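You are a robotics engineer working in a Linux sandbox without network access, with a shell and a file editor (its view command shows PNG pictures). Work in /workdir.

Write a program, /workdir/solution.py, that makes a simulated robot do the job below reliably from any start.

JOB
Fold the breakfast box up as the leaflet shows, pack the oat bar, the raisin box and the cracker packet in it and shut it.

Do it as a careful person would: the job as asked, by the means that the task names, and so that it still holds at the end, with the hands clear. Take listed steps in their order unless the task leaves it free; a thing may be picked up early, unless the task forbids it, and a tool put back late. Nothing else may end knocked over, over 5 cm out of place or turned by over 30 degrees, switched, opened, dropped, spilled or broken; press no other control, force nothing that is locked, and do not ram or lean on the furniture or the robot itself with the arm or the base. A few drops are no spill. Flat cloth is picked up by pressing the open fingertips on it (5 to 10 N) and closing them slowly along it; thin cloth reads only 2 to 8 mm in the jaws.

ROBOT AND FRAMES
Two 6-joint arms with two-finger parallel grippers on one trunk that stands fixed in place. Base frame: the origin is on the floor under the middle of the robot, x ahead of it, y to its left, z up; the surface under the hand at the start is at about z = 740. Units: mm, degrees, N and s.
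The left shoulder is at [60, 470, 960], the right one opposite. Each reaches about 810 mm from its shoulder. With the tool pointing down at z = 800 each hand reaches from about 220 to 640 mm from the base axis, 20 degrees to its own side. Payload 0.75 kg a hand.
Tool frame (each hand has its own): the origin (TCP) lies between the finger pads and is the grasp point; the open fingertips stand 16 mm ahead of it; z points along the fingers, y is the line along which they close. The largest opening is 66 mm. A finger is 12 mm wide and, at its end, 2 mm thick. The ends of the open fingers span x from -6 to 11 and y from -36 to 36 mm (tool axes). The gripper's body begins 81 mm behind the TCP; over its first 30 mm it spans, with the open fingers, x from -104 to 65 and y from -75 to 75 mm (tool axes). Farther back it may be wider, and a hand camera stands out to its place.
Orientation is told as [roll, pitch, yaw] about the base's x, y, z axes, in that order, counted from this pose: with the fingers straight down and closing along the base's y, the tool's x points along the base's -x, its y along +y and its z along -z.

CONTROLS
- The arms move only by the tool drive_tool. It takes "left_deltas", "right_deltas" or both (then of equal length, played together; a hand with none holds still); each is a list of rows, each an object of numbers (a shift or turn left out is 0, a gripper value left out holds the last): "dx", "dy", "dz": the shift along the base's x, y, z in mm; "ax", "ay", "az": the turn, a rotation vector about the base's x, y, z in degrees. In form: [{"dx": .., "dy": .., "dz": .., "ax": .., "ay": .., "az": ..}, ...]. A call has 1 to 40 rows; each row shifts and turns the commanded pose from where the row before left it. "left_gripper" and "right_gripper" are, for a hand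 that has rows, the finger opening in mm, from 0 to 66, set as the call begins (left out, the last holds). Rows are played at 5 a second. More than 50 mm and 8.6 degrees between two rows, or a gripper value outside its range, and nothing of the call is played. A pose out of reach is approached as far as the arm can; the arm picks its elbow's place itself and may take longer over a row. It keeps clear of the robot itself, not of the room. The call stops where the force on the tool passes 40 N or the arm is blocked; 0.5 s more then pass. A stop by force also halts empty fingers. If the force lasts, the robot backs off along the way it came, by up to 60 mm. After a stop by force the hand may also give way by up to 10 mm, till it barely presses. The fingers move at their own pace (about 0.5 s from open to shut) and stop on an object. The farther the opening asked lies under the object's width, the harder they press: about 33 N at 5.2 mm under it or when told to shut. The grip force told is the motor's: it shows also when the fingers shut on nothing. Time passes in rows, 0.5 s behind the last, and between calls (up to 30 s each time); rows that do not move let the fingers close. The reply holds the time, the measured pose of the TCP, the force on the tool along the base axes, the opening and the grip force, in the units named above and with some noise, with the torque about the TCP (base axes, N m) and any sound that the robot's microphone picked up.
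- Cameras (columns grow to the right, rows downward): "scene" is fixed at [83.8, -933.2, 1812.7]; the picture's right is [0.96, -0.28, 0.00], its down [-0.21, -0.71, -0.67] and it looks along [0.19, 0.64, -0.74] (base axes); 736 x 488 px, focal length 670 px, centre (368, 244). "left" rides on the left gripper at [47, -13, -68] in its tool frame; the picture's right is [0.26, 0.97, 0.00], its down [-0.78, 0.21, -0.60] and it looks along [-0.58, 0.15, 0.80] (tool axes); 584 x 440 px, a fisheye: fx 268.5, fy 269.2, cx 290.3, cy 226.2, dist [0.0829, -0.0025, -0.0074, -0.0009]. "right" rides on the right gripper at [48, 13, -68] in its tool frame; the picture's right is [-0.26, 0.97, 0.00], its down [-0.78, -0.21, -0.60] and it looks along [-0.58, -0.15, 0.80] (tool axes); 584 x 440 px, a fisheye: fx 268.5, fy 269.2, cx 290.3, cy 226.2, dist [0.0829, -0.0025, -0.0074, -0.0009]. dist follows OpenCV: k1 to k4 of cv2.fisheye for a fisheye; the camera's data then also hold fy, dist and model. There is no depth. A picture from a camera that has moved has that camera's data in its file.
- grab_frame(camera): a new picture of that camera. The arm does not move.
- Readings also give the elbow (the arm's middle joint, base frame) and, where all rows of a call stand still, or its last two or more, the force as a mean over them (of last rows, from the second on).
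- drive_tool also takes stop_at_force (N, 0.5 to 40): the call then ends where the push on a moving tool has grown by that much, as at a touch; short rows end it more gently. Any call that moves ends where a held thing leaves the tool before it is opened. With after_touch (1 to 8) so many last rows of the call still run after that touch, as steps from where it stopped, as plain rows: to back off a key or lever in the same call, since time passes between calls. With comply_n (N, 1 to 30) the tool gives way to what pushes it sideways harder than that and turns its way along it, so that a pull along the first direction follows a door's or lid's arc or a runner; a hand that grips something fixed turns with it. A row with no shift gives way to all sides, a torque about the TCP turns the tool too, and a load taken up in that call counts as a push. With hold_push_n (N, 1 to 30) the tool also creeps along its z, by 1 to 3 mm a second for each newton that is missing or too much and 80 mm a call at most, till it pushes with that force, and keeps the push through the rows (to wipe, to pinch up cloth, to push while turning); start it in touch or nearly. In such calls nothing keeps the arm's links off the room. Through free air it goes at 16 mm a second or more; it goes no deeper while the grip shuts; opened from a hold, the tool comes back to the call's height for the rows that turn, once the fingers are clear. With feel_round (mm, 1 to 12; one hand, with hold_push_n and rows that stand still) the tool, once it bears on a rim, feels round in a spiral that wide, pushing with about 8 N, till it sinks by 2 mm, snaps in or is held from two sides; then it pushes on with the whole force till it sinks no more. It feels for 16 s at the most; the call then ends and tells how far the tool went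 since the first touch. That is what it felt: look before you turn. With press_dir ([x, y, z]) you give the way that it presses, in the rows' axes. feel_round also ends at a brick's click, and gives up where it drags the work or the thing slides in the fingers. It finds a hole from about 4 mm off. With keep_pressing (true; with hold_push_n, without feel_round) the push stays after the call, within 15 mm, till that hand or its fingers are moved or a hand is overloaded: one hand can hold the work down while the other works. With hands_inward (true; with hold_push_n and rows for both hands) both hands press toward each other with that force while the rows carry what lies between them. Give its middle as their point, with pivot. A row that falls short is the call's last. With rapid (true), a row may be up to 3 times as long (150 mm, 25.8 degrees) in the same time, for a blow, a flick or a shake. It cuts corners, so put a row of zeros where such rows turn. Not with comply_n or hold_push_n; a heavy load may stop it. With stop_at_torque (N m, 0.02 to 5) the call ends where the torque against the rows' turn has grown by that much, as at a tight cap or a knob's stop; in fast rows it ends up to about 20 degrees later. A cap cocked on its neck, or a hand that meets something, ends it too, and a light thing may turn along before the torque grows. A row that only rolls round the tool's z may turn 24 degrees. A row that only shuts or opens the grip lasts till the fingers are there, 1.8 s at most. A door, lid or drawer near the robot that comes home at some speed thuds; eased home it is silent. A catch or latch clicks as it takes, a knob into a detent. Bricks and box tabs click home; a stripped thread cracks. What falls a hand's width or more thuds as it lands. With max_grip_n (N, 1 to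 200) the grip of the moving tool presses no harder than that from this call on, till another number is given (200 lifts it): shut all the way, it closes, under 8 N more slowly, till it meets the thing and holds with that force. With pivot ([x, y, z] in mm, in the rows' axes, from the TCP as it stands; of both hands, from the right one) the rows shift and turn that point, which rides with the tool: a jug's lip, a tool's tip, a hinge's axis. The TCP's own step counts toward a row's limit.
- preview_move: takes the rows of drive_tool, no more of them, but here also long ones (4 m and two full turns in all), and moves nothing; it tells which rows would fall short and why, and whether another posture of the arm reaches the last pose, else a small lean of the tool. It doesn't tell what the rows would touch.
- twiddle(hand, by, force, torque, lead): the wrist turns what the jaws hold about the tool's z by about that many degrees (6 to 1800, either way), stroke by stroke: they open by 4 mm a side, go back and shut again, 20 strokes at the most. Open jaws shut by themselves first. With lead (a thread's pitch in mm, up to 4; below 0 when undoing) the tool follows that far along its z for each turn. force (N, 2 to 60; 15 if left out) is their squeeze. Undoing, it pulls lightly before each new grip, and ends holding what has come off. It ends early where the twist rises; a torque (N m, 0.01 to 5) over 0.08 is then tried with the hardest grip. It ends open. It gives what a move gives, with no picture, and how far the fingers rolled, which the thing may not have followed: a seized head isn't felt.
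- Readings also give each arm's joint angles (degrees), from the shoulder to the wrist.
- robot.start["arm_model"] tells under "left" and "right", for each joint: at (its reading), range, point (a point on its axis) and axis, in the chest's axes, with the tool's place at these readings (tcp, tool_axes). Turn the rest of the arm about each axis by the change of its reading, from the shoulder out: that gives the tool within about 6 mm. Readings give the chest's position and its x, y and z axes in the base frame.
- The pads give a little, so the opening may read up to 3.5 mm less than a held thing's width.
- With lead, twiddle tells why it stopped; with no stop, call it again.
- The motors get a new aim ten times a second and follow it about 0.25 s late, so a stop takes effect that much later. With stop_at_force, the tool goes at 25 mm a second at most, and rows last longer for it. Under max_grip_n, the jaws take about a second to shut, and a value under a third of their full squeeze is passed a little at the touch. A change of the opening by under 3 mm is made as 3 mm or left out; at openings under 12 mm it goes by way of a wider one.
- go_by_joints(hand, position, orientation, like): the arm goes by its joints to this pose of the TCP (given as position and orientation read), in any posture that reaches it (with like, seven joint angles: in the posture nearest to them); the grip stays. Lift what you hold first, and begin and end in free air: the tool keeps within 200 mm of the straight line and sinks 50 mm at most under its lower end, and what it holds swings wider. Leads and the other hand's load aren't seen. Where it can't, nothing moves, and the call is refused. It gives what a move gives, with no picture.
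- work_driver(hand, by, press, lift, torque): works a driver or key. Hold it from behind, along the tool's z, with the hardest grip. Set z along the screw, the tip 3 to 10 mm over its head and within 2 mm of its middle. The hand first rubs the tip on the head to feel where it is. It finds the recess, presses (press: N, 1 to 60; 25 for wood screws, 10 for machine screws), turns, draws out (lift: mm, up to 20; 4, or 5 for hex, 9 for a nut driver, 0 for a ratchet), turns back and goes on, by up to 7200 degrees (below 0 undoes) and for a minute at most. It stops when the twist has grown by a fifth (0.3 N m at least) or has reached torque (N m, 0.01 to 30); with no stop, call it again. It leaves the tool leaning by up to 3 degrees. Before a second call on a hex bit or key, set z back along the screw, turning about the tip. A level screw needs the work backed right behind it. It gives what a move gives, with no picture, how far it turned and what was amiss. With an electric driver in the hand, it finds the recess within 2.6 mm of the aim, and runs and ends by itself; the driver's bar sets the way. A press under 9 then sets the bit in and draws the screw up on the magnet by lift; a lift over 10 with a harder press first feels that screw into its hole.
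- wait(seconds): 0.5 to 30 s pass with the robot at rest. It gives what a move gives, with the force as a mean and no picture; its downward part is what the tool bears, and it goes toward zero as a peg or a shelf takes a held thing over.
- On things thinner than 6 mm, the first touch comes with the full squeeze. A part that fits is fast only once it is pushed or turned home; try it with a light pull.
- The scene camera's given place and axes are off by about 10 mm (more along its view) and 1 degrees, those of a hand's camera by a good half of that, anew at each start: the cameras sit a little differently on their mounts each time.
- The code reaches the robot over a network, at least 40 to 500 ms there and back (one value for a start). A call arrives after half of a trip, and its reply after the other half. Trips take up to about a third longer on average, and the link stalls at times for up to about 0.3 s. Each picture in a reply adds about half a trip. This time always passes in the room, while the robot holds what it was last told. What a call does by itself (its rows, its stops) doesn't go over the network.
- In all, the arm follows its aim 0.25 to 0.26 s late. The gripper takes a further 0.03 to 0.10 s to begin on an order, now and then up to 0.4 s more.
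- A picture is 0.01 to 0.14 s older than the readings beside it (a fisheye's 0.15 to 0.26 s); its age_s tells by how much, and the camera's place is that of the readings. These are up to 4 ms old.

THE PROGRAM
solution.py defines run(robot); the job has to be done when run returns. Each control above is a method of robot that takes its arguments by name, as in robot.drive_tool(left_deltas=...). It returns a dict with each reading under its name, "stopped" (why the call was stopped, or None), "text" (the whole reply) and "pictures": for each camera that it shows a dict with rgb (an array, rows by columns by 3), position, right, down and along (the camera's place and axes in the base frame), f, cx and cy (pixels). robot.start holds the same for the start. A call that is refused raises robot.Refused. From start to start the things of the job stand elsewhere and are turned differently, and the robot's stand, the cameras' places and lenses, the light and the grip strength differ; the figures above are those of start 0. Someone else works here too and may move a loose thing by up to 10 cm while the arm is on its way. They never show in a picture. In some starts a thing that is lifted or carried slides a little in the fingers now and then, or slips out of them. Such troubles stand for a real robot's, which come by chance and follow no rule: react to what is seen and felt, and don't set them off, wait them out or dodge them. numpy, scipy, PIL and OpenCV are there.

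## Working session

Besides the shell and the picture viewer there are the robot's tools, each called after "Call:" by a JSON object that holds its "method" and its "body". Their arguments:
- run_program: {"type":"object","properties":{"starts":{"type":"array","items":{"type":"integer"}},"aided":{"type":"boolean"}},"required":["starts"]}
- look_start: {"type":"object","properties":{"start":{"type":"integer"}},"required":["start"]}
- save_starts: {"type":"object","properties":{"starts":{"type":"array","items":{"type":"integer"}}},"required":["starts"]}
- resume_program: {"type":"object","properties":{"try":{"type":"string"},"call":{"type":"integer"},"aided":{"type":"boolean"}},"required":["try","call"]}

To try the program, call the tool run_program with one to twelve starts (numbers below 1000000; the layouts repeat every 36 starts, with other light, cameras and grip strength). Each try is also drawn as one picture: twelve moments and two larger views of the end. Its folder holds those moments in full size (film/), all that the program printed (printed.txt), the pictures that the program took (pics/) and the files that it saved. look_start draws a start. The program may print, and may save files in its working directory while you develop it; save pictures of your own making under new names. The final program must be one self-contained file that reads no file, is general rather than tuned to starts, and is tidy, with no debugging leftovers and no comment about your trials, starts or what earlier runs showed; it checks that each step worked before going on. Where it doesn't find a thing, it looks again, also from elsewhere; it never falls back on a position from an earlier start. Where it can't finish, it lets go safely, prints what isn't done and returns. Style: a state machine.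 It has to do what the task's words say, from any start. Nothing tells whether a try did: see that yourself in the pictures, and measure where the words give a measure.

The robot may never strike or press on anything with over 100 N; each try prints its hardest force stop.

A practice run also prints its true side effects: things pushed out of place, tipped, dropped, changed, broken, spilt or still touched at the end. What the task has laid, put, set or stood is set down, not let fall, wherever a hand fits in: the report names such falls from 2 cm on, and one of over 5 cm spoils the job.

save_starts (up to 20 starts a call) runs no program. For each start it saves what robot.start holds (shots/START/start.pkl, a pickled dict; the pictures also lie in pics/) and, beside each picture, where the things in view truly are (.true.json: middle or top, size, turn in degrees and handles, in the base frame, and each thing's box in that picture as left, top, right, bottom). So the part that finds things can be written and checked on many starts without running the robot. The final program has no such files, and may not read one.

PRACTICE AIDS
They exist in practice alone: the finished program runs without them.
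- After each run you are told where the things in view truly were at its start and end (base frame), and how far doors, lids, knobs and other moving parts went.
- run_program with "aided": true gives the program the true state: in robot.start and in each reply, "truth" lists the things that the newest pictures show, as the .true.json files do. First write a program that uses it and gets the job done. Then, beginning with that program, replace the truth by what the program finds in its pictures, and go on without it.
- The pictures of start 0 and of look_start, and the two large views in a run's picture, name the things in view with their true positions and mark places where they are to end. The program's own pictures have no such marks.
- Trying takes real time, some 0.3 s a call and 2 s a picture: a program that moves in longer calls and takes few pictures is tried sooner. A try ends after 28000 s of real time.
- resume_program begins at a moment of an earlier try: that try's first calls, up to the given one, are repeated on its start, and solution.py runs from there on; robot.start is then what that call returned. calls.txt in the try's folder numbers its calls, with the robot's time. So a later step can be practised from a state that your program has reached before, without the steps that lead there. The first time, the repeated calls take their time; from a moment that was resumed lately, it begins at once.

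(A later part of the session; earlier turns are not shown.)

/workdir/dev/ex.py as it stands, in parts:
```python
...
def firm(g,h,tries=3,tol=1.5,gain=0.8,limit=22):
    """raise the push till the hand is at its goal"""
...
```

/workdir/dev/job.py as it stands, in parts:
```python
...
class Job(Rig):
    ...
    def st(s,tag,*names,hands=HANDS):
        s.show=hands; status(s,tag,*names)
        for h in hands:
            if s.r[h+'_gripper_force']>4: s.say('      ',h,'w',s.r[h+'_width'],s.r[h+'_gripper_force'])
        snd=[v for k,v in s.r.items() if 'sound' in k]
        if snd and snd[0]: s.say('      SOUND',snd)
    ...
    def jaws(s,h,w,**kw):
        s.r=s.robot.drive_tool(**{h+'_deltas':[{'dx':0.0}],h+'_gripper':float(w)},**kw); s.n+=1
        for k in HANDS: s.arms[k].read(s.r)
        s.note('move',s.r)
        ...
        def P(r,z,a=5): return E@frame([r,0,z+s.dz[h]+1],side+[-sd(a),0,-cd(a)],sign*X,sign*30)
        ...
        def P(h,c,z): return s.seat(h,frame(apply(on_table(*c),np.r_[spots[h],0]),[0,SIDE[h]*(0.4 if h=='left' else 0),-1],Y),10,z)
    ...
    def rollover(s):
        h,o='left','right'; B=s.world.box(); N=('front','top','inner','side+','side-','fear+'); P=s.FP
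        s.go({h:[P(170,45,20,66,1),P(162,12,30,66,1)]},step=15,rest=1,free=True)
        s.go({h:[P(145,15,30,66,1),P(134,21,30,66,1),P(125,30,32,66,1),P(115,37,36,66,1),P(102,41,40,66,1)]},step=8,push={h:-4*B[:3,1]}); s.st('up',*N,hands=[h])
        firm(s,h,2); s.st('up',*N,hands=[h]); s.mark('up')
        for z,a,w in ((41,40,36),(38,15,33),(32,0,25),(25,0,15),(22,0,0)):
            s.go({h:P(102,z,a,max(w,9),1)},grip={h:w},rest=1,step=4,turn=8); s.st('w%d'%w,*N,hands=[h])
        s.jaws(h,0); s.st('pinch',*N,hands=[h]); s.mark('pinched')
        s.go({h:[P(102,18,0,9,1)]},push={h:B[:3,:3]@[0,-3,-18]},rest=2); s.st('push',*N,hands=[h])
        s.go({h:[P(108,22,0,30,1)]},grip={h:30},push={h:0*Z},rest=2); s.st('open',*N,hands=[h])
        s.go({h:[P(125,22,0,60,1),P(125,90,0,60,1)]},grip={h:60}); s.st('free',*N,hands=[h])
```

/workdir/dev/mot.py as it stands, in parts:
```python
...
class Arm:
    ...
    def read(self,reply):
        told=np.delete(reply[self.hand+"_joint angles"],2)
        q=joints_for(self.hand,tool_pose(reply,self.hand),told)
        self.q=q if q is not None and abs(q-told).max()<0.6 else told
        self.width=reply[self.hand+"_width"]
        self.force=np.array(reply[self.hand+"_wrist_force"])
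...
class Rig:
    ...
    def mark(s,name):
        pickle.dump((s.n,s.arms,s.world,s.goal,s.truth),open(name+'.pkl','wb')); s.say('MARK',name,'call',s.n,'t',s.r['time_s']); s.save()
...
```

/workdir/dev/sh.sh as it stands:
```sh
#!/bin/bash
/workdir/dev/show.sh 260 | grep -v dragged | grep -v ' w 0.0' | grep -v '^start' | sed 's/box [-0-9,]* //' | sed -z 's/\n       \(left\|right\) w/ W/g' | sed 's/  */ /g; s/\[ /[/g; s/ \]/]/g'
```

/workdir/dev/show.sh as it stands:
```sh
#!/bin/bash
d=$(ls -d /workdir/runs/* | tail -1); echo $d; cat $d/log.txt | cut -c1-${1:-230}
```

```bash
cd /workdir; dev/sh.sh
```

```text
/workdir/runs/032_start10
up 173 front 82.0 top 2.2 inner 71.6 side+ 75.4 side- 83.6 fear+ 87.1 l tip [3. 80.6 61.6] err [2.8 3.8 -1.8] F [0 2 1]
up 175 front 83.3 top 2.2 inner 71.6 side+ 75.4 side- 83.6 fear+ 87.6 l tip [2.5 79.8 61.4] err [2.4 3. -2.] F [-3 7 0]
MARK up call 175 t 338.9
w36 176 front 91.3 top 2.1 inner 71.6 side+ 76.2 side- 83.1 fear+ 94.4 l tip [2.8 85.4 58.1] err [2.7 -2.7 4.2] F [3 2 3]
w33 177 front 91.3 top 4.4 inner 82.1 side+ 77.5 side- 82.9 fear+ 94.4 l tip [4.3 82.9 54.4] err [4.1 -2.8 10.8] F [-9 12 9]
w25 178 front 91.5 top 6.4 inner 88.4 side+ 79.0 side- 82.8 fear+ 94.8 l tip [5. 83.6 54.1] err [4.8 -5.4 20.9] F [-10 15 18] W 29.2 8.4
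w15 179 front 91.3 top 5.6 inner 95.6 side+ 80.2 side- 82.8 fear+ 93.9 l tip [5.6 86.7 52.8] err [5.3 -7.3 26.5] F [-3 9 22] W 23.1 16.8
w0 180 front 90.9 top 2.6 inner 106.7 side+ 81.2 side- 82.8 fear+ 91.8 l tip [6.2 88.8 50.4] err [5.8 -8.1 27.2] F [-2 7 18] W 19.6 20.9
pinch 181 front 90.6 top 3.2 inner 112.1 side+ 81.8 side- 83.1 fear+ 90.5 l tip [6.7 90.4 50.2] err [6.4 -6.5 26.9] F [-4 8 22] W 16.2 21.0
MARK pinched call 181 t 348.0
STOP stopped in row 3 (left hand): the force on the tool passed its limit at 50 N (the readings are from after the stop); the commanded pose is now the measured one
push 182 front 90.0 top 6.0 inner 110.4 side+ 82.2 side- 83.1 fear+ 89.8 l tip [6.4 90. 50.] err [0. 0. 0.] F [-1 1 1] W 18.0 4.1
open 183 front 85.7 top 5.7 inner 110.5 side+ 83.8 side- 83.8 fear+ 88.9 l tip [8.7 87.7 45.9] err [8.2 -4.8 22.7] F [-7 6 4]
free 184 front 51.3 top 2.7 inner 79.1 side+ 83.9 side- 83.9 fear+ 82.5 l tip [10.3 91. 109.2] err [9.8 -3.7 18.] F [1 -2 -5]
MARK front call 185 t 352.0
```

```bash
cd /workdir; python3 - <<'E'
s=open('dev/job.py').read()
old=s[s.index("        firm(s,h,2); s.st('up'"):s.index("        s.jaws(h,0); s.st('pinch',*N,hands=[h]); s.mark('pinched')")]
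new='''        s.mark('up')
        for v,z,a,w,f in ((102,41,40,36,0),(113,37,35,36,0),(113,33,20,33,4),(108,29,8,27,6),(104,25,0,17,6),(102,22,0,0,4)):
            s.go({h:P(v,z,a,max(w,9),1)},grip={h:w},rest=1,step=4,turn=8,push={h:-f*Z}); s.st('w%d'%w,*N,hands=[h])
'''
s=s.replace(old,new)
open('dev/job.py','w').write(s)
E
```

```text
(no output)
```

Call:
{"method": "resume_program", "body": {"try": "runs/031_start10", "call": 170, "aided": true}}

```text
start 10: the program ran to its end; ended at 353 s after 14 calls; force stops 0; side effects: early box is still touched; picture: runs/033_start10/film.png
truly, at the start (base frame, mm): breakfast box middle [335.0, -22.0, 741.0], turned 175.0 degrees; oat bar middle [253.0, 392.0, 750.0], turned -6.0 degrees; breakfast box inside top [335.0, -24.0, 743.0], turned 175.0 degrees; raisin box middle [420.0, 389.0, 749.0], turned 81.0 degrees; cracker packet middle [583.0, 158.0, 750.0], turned 11.0 degrees; breakfast box right side middle [215.0, -12.0, 741.0], turned to 0.0 degrees (shut 90.0, open 0.0); breakfast box back wall middle [324.0, -148.0, 741.0], turned to -0.0 degrees (shut 90.0, open 0.0); breakfast box front wall middle [346.0, 103.0, 741.0], turned to -0.0 degrees (shut 90.0, open 0.0); breakfast box right back ear middle [204.0, -136.0, 741.0], turned to 0.0 degrees (shut 90.0, open 0.0); breakfast box right front ear middle [226.0, 115.0, 741.0], turned to -0.0 degrees (shut 90.0, open 0.0); breakfast box wall top middle [348.0, 130.0, 741.0], turned to -0.0 degrees (shut 90.0, open 0.0); breakfast box left side middle [455.0, -33.0, 741.0], turned to 0.0 degrees (shut 90.0, open 0.0); breakfast box inner wall middle [351.0, 157.0, 741.0], turned to 0.0 degrees (shut 90.0, open 0.0);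 breakfast box left back ear middle [444.0, -158.0, 741.0], turned to 0.0 degrees (shut 90.0, open 0.0); breakfast box left front ear middle [466.0, 94.0, 741.0], turned to -0.0 degrees (shut 90.0, open 0.0); breakfast box lid middle [313.0, -268.0, 741.0], turned to 0.0 degrees (shut 90.0, open 0.0)
truly, at the end (base frame, mm): breakfast box middle [376.0, -50.0, 741.0], turned 177.0 degrees; oat bar middle [253.0, 392.0, 750.0], turned -6.0 degrees; breakfast box inside top [376.0, -52.0, 743.0], turned 177.0 degrees; raisin box middle [420.0, 389.0, 749.0], turned 81.0 degrees; cracker packet middle [583.0, 158.0, 750.0], turned 11.0 degrees; breakfast box inner wall middle [382.0, 68.0, 800.0], turned to 79.1 degrees (shut 90.0, open 0.0); breakfast box back wall middle [370.0, -176.0, 742.0], turned to 0.2 degrees (shut 90.0, open 0.0); breakfast box right back ear middle [301.0, -148.0, 766.0], turned to 83.4 degrees (shut 90.0, open 0.0); breakfast box wall top middle [383.0, 84.0, 782.0], turned to 7.8 degrees (shut 90.0, open 0.0); breakfast box left back ear middle [441.0, -154.0, 766.0], turned to 85.1 degrees (shut 90.0, open 0.0); breakfast box front wall middle [382.0, 67.0, 760.0], turned to 50.6 degrees (shut 90.0, open 0.0); breakfast box left front ear middle [449.0, 47.0, 766.0], turned to 85.9 degrees (shut 90.0, open 0.0); breakfast box right front ear middle [313.0, 54.0, 767.0], turned to 85.4 degrees (shut 90.0, open 0.0); breakfast box right side middle [279.0, -45.0, 766.0], turned to 87.8 degrees (shut 90.0, open 0.0); breakfast box left side middle [473.0, -55.0, 766.0], turned to 88.3 degrees (shut 90.0, open 0.0); breakfast box lid middle [364.0, -296.0, 742.0], turned to -0.3 degrees (shut 90.0, open 0.0)
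truly, parts that move: breakfast box right side turns from 90 (shut) to 0 (open) degrees: 0 at the start, 0 to 90 on the way, 87.8 at the end; breakfast box back wall turns from 90 (shut) to 0 (open) degrees: -0 at the start, -0 to 0.2 on the way, 0.2 at the end; breakfast box front wall turns from 90 (shut) to 0 (open) degrees: -0 at the start, -0 to 90.6 on the way, 50.6 at the end; breakfast box right back ear turns from 90 (shut) to 0 (open) degrees: 0 at the start, 0 to 83.4 on the way, 83.4 at the end; breakfast box right front ear turns from 90 (shut) to 0 (open) degrees: -0 at the start, -0 to 90 on the way, 85.4 at the end; breakfast box wall top turns from 90 (shut) to 0 (open) degrees: -0 at the start, -0 to 22.2 on the way, 7.8 at the end; breakfast box left side turns from 90 (shut) to 0 (open) degrees: 0 at the start, 0 to 90 on the way, 88.3 at the end; breakfast box inner wall turns from 90 (shut) to 0 (open) degrees: 0 at the start, 0 to 137.8 on the way, 79.1 at the end
```

```bash
cd /workdir; dev/sh.sh
```

```text
/workdir/runs/033_start10
up 173 front 82.6 top 2.2 inner 71.6 side+ 75.4 side- 83.6 fear+ 87.3 l tip [2.7 80.3 61.3] err [2.6 3.5 -2.1] F [-1 5 2]
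MARK up call 173 t 337.1
w36 174 front 84.7 top 2.5 inner 77.9 side+ 76.5 side- 83.2 fear+ 88.1 l tip [3.6 90.5 54.2] err [3.5 2.3 0.4] F [2 0 3]
w36 175 front 76.7 top 4.1 inner 90.9 side+ 77.4 side- 83.2 fear+ 85.9 l tip [2.9 98. 50.5] err [2.8 -0.2 1.9] F [0 1 -3]
w33 176 front 80.0 top 6.2 inner 107.9 side+ 84.8 side- 84.8 fear+ 88.1 l tip [3. 96.5 44.3] err [2.8 -0.9 4.3] F [-5 3 8]
w27 177 front 88.8 top 7.8 inner 134.8 side+ 89.4 side- 89.4 fear+ 89.5 l tip [2.9 94.7 33.] err [2.8 0.2 0.8] F [-2 4 7]
w17 178 front 90.5 top 14.3 inner 137.8 side+ 89.7 side- 89.7 fear+ 89.9 l tip [0.8 92.5 30.3] err [0.7 -3. 4.1] F [-5 4 10]
w0 179 front 90.5 top 16.5 inner 137.7 side+ 89.8 side- 89.8 fear+ 89.9 l tip [0.8 92.9 30.2] err [0.6 -4.5 6.9] F [5 -5 14] W 16.5 21.6
pinch 180 front 90.6 top 17.8 inner 137.2 side+ 89.9 side- 89.9 fear+ 90.0 l tip [1. 93.2 30.2] err [0.7 -4.2 7.] F [-1 2 13] W 16.1 20.9
MARK pinched call 180 t 347.8
push 181 front 90.6 top 22.2 inner 135.7 side+ 90.0 side- 90.0 fear+ 90.0 l tip [1.3 94. 29.5] err [1.1 -3.3 10.3] F [-2 5 29] W 15.1 19.1
open 182 front 89.5 top 15.4 inner 133.6 side+ 90.0 side- 90.0 fear+ 89.6 l tip [-4.3 90.5 20.5] err [-4.3 -2.6 -2.8] F [-4 4 0]
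free 183 front 50.6 top 7.8 inner 79.2 side+ 88.4 side- 87.9 fear+ 85.9 l tip [-1.1 95.8 90.9] err [-1. 0.7 -0.4] F [1 -1 -4]
MARK front call 184 t 352.0
```

```bash
cd /workdir; ls; ls dev runs; wc -l dev/*.py; cat solution.py
```

```text
dev
mont.py
pics
runs
shots
solution.py
start0
t1.py
t2.py
dev:
W10.pkl
W17.pkl
__pycache__
cal.pkl
est.py
ex.py
geo.py
job.py
lg.py
mot.py
scenecams.pkl
sh.sh
show.sh
t10.py
t11.py
t3.py
t4.py
t5.py
t6.py
t7.py
t8.py
t9.py
util.py
vis.py

runs:
002_start3
003_start10
004_start10
004_start17
005_start10
006_start10
007_start10
008_start10
009_start10
010_start10
011_start10
012_start10
013_start10
014_start10
015_start10
016_start10
017_start10
018_start10
019_start10
020_start10
021_start10
022_start10
023_start10
024_start10
025_start10
026_start10
027_start10
028_start10
029_start10
030_start10
031_start10
032_start10
033_start10
  111 dev/est.py
   30 dev/ex.py
  226 dev/geo.py
  172 dev/job.py
   13 dev/lg.py
  122 dev/mot.py
   16 dev/t10.py
   13 dev/t11.py
   21 dev/t3.py
   25 dev/t4.py
   29 dev/t5.py
   31 dev/t6.py
   19 dev/t7.py
   25 dev/t8.py
   17 dev/t9.py
   39 dev/util.py
  187 dev/vis.py
 1096 total
import sys; sys.path.insert(0,'/workdir/dev')
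from job import *
def run(robot):
    s=g=Job(robot,'/workdir/runs/031_start10/lifted.pkl'); g.dz={'left':1.3,'right':1.3}
    try:
        g.go({'left':g.goal['left']})
        g.rollover(); g.look('left'); g.mark('front')
    except (Unreachable,AssertionError) as e: g.say('FAIL',repr(e))
    g.save()
```

```bash
cd /workdir; cat dev/job.py
```

```text
from ex import *
from util import truebox,xyyaw
OTHER={'left':'right','right':'left'}
def crease(name,station=0.):
    """frame on a crease of the flat blank: x toward the flap's edge, z up"""
    _,p,axis,_=PANELS[name]; out=np.cross(Z,axis)
    return pose(np.column_stack([out,np.cross(Z,out),Z]),np.r_[p,0]+station*abs(axis))
class Job(Rig):
    def sync(s):
        T={k:v for k,v in s.truth.items() if v['n']==s.n}
        flat={k:v for k,v in T.items() if k=='breakfast box' or (abs(v.get('now',9))<3 and v['centre'][2]<744)}
        b=s.truth['breakfast box']
        B=truebox(flat) if len(flat)>2 and 'breakfast box' in flat else on_table(*b['centre'][:2],b['yaw']-180)
        s.world.x[World.BOX]=xyyaw(B)+np.r_[s.__dict__.get('bias',[0,0]),0]
        for i,n in enumerate(HINGES,World.ANGLES.start):
            t=s.truth.get('breakfast box '+TN[n])
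            if t: s.world.x[i]=t['now']
        return s.world.box()
    def st(s,tag,*names,hands=HANDS):
        s.show=hands; status(s,tag,*names)
        for h in hands:
            if s.r[h+'_gripper_force']>4: s.say('      ',h,'w',s.r[h+'_width'],s.r[h+'_gripper_force'])
        snd=[v for k,v in s.r.items() if 'sound' in k]
        if snd and snd[0]: s.say('      SOUND',snd)
    def joints(s,h,T):
        q=s.world.readings_for(h,T,np.array([45,30,85,0,60,0.]))
        if q is None: return None
        if q[4]<0: q=q*[1,1,1,1,-1,1]+[0,0,0,180,0,180]
        q[3:]=wrap(q[3:]); return q
    def margin(s,h,Ts):
        qs=[s.joints(h,T) for T in Ts]
        if any(q is None for q in qs): return -99
        if np.abs(np.diff([q[5] for q in qs]+[qs[-1][5]])).max()>170: return -50
        return min(joint_margin(q) for q in qs)
    def route(s,h,T,height):
        a=s.goal[h]; up=a.copy(); up[2,3]=max(a[2,3],TABLE+height); over=T.copy(); over[2,3]=max(T[2,3],TABLE+height)
        qa,qb=s.joints(h,up),s.joints(h,over)
        if qa is None or qb is None: raise Unreachable(h,up,over)
        n=int(max(abs(qb-qa).max()/6,np.linalg.norm(gap(up,over)[:3])/40,np.linalg.norm(gap(up,over)[3:])/7))+1
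        mid=[s.world.tool(h,qa+(qb-qa)*k/n) for k in range(1,n)]
        return ([up] if up[2,3]>a[2,3]+1 else [])+mid+[over,T]
    def travel(s,goals,height=110,grip={},**kw):
        for h in goals: s.arms[h].push=np.zeros(3)
        assert s.go({h:s.route(h,T,height) for h,T in goals.items()},grip,rest=1,free=True,turn=8,step=45,**kw)
    def park(s,h):
        return frame([300,-300*SIDE[h],TABLE+170],-Z,Y)
    def seat(s,h,T,w,z):
        """the pose moved up or down till its lowest fingertip corner is z over the table"""
        corners=[(x,y,TIP[2]) for x in (-2,8.5) for y in (-w/2-2,w/2+2)]
        return pose(position=Z*(TABLE+z+s.dz[h]-apply(T,corners)[:,2].min()))@T
    def jaws(s,h,w,**kw):
        s.r=s.robot.drive_tool(**{h+'_deltas':[{'dx':0.0}],h+'_gripper':float(w)},**kw); s.n+=1
        for k in HANDS: s.arms[k].read(s.r)
        s.note('move',s.r)
    def press(s,h,force,tries=2):
        A=s.arms[h]
        for k in range(tries):
            miss=force-A.force[2]
            if abs(miss)<3.5: break
            s.go({h:s.goal[h]},push={h:A.push-Z*np.clip(miss,-8,12)})
    def nip(s,h,name,station,length,sign,inside=8.,roll=36,squeeze=18,lean=0):
        E=s.sync()@crease(name,station); w=min(66,length+inside+7); tilt=-np.degrees(2.6/w)
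        side=Y*np.tan(np.radians(lean))*np.sign(E[:3,1]@(E[:3,3]-shoulder(h)))
        def R(z,a,w): return E@frame([-inside,0,z+s.dz[h]+5*sd(lean)],side+[sd(a),0,-cd(a)],sign*np.array([cd(a),0,sd(a)]),-sign*w/2)
        s.travel({h:R(25,tilt,w)},grip={h:w})
        s.go({h:R(10,tilt,w)},rest=1,step=8,free=True)
        s.go({h:R(3,tilt,w)},step=5,push={h:-8*Z})
        s.go({h:[R(3,tilt,w-2),R(3,tilt,w-5)]},push={h:-15*Z},grip={h:w-4})
        s.press(h,20)
        s.jaws(h,length-8,max_grip_n=squeeze); s.st('squeeze',name,hands=[h])
        w=s.arms[h].width
        s.go({h:R(3,roll,w-2)},turn=7.5); s.st('roll',name,*(['top'] if name=='inner' else []),hands=[h])
        s.go({h:[R(12,roll,w),R(45,roll-10,w)]},grip={h:s.arms[h].width+3},push={h:0*Z},step=25)
    def holder(s,h,u,v,z,lean=30,closing=X):
        B=s.world.box()
        return s.seat(h,B@frame([u,v,z],[0,SIDE[h]*sd(lean),-cd(lean)],closing),40,z)
    def sweep(s,h,name,station,length,sign,top,hold,lean=12):
        o=OTHER[h]; E=s.sync()@crease(name,station); a0=s.world.angles()[name]
        side=E[:3,:3].T@s.world.box()[:3,1]*SIDE[h]*np.tan(np.radians(lean))*[0,1,0]
        def P(r,z,a=5): return E@frame([r,0,z+s.dz[h]+1],side+[-sd(a),0,-cd(a)],sign*X,sign*30)
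        s.travel({h:P(length+10,45),o:s.holder(o,*hold,25)},grip={h:60,o:40})
        s.go({h:P(length+8,12),o:s.holder(o,*hold,12)},rest=1,step=15,free=True)
        s.go({h:P(length+5,1),o:s.holder(o,*hold,3)},push={o:-13*Z},step=6)
        def tip(a):
            if a<=90: return length*cd(a)+1.5*sd(a)-2*cd(a), max(1,length*sd(a)-6-6*sd(a))
            r=length-9; return r*cd(a)+1.5*sd(a), 1.5+r*sd(a)-1.5*cd(a)
        def N(a): return {h:(4.5+max(0,a-130)/4)*E[:3,:3]@[-sd(a),0,cd(a)]}
        for lo,hi in [(a0,30),(30,90),(90,135),(135,155),(155,top)]:
            assert s.go({h:[P(*tip(a)) for a in np.linspace(lo,hi,int((hi-lo)/10)+2)]},push=N(hi),step=10); s.st('arc%d'%hi,name,'bear'+name[-1],hands=[h]) if hi>130 else 0
        firm(s,h,2); s.st('firm',name,'bear'+name[-1],hands=[h])
        s.go({h:[P(*tip(a)) for a in np.linspace(top,90,5)]+[P(10,length-8),P(15,length+25)]},push={h:0*Z},step=20)
        s.go({o:s.holder(o,*hold,30)},push={o:0*Z}); s.st('free',name,'bear'+name[-1])
    def doubt(s,h,z=15):
        s.arms[h].cov[2,2]+=z*z
    def drag(s,x,y,yaw,spots={'left':(0,125),'right':(0,-230)}):
        B=s.sync(); a=xyyaw(B); b=np.array([x,y,yaw])
        def P(h,c,z): return s.seat(h,frame(apply(on_table(*c),np.r_[spots[h],0]),[0,SIDE[h]*(0.4 if h=='left' else 0),-1],Y),10,z)
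        s.travel({h:P(h,a,25) for h in spots},grip={h:10 for h in spots})
        s.go({h:P(h,a,10) for h in spots},rest=1,step=10,free=True)
        kw=dict(hold_push_n=7,press_dir=[0,0,-1])
        s.go({h:P(h,a,5) for h in spots},rest=3,**kw)
        n=int(max(np.linalg.norm(b[:2]-a[:2])/8,abs(b[2]-a[2])/2))+1
        for part in (range(1,n//2+1),range(n//2+1,n+1)):
            s.go({h:[P(h,a+(b-a)*k/n,5) for k in part] for h in spots},push={h:4*unit(P(h,b,5)[:3,3]-P(h,a,5)[:3,3]) for h in spots},**kw); s.st('dragged')
        s.go({h:P(h,b,40) for h in spots},push={h:0*Z for h in spots})
        for h in spots: s.doubt(h); s.arms[h].learn()
        s.go({h:P(h,b,60) for h in spots},rest=1,free=True)
    def place(s,x,y,yaw,tol=8):
        for k in range(3):
            a=xyyaw(s.sync())
            if np.linalg.norm(a[:2]-[x,y])<tol and abs(a[2]-yaw)<2.5: return
            s.drag(x,y,yaw)
    def hold(s,h,u,v,z,lean=10,w=60):
        B=s.world.box()
        return s.seat(h,B@frame([u,v,z],[0,SIDE[h]*sd(lean),-cd(lean)],X*SIDE[h]),w,z)
    def ears(s,h,kind,top=168,r=44,hv=45,poke=False):
        o=OTHER[h]; B=s.sync(); f=-SIDE[h]
        def P(tag,a,z=24):
            k=1 if tag=='+' else -1
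            u=97.5-r*sd(a)+1.5*cd(a)+8*np.clip((90-a)/25,-1,1)
            return B@frame([k*u,f*(98.2+r*cd(a)+2+1.5*sd(a)),z],[0,-f*sd(25),-cd(25)],Y)
        s.travel({o:s.hold(o,0,-f*hv,30),h:P('-',-65,70)},grip={h:0,o:60})
        s.go({o:s.hold(o,0,-f*hv,12)},rest=1,step=15,free=True)
        s.go({o:s.hold(o,0,-f*hv,3)},push={o:-12*Z},step=6); s.st('hold')
        for tag in '-+':
            n=kind+tag; k=1 if tag=='+' else -1
            s.go({h:[P(tag,-65,70),P(tag,-65)]},rest=1,step=25,free=True); s.st('start',n,hands=[h])
            s.go({h:[P(tag,a) for a in np.linspace(-50,top,22)]},step=12); s.st('top',n,'side'+tag,hands=[h])
            s.go({h:[P(tag,a) for a in np.linspace(top,60,6)]},step=20)
            if poke:
                def Q(u,v,z=26): return B@frame([k*u-3,f*v,z],[0,-f*sd(25),-cd(25)],Y)
                s.go({h:[Q(132,122),Q(132,82),Q(105,82)]},step=15); s.st('poke',n,'side'+tag,hands=[h])
                s.go({h:[Q(125,82),Q(125,82,70)]},step=20)
            else: s.go({h:P(tag,60,70)})
            s.st('free',n,'side'+tag,hands=[h])
        s.go({o:s.hold(o,0,-f*hv,40)},push={o:0*Z})
    def poke(s,h,v):
        B=s.world.box(); f=-SIDE[h]
        for k,tag in ((-1,'-'),(1,'+')):
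            def P(u,z): return B@frame([k*u,v,z],[0,-f*sd(30),-cd(30)],Y)
            s.go({h:[P(130,75),P(130,30)]},grip={h:0},step=25,free=True,rest=1)
            s.go({h:[P(104,30)]},step=8,push={h:-k*4*B[:3,0]}); s.st('poke','side'+tag,hands=[h])
            s.go({h:[P(130,30),P(130,75)]},step=15,push={h:0*Z}); s.st('poked','side'+tag,hands=[h])
    def FP(s,v,z,lean,w,finger,u=0,side=0):
        return s.world.box()@frame([u,v,z+s.dz['left']],[np.tan(np.radians(side)),-sd(lean),-cd(lean)],[0,cd(lean),-sd(lean)],finger*w/2)
    def curl(s):
        h,o='left','right'; B=s.sync(); N=('front','top','inner'); P=s.FP
        s.travel({o:s.hold(o,0,-65,30),h:P(215,45,5,40,1)},grip={h:40,o:60})
        s.go({o:s.hold(o,0,-65,12),h:P(212,12,5,40,1)},rest=1,step=15,free=True)
        s.go({o:s.hold(o,0,-65,3),h:P(206,2,5,40,1)},push={o:-13*Z},step=6); s.st('hold',*N)
        for part,push in (([(197,12,8),(186,24,11),(170,33,14)],(-7,2)),([(150,34,18),(132,30,20)],(-4,0)),([(123,20,20),(121,13,20)],(0,-4))):
            s.go({h:[P(v,z,a,40,1) for v,z,a in part]},step=8,push={h:B[:3,:3]@np.r_[0,push]}); s.st('arc',*N,'side+',hands=[h])
        s.go({h:[P(135,30,20,40,1),P(160,45,20,40,1),P(170,70,10,40,1)]},step=15,push={h:0*Z}); s.st('free',*N,hands=[h])
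    def lift(s):
        h,o='left','right'; B=s.world.box(); N=('front','top','inner'); P=s.FP
        s.go({h:[P(153,65,0,0,0),P(155,14,0,0,0)]},step=20,rest=1,free=True)
        s.jaws(h,0,max_grip_n=200); s.st('pinch',*N,hands=[h])
        s.go({h:[P(101.6+54*cd(a)-a/20,14+54*sd(a),-a/5,0,0) for a in range(10,61,10)]},step=10,push={h:4*Z}); s.st('lifted',*N,hands=[h])
        s.go({h:[P(101.6+54*cd(a)-4,14+54*sd(a),-20,0,0) for a in (45,30)]},step=10,push={h:0*Z})
        s.jaws(h,66)
        s.go({h:[P(150,55,0,0,0)]}); s.st('free',*N,hands=[h])
    def rollover(s):
        h,o='left','right'; B=s.world.box(); N=('front','top','inner','side+','side-','fear+'); P=s.FP
        s.go({h:[P(170,45,20,66,1),P(162,12,30,66,1)]},step=15,rest=1,free=True)
        s.go({h:[P(145,15,30,66,1),P(134,21,30,66,1),P(125,30,32,66,1),P(115,37,36,66,1),P(102,41,40,66,1)]},step=8,push={h:-4*B[:3,1]}); s.st('up',*N,hands=[h])
        s.mark('up')
        for v,z,a,w,f in ((102,41,40,36,0),(113,37,35,36,0),(113,33,20,33,4),(108,29,8,27,6),(104,25,0,17,6),(102,22,0,0,4)):
            s.go({h:P(v,z,a,max(w,9),1)},grip={h:w},rest=1,step=4,turn=8,push={h:-f*Z}); s.st('w%d'%w,*N,hands=[h])
        s.jaws(h,0); s.st('pinch',*N,hands=[h]); s.mark('pinched')
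        s.go({h:[P(102,18,0,9,1)]},push={h:B[:3,:3]@[0,-3,-18]},rest=2); s.st('push',*N,hands=[h])
        s.go({h:[P(108,22,0,30,1)]},grip={h:30},push={h:0*Z},rest=2); s.st('open',*N,hands=[h])
        s.go({h:[P(125,22,0,60,1),P(125,90,0,60,1)]},grip={h:60}); s.st('free',*N,hands=[h])
```

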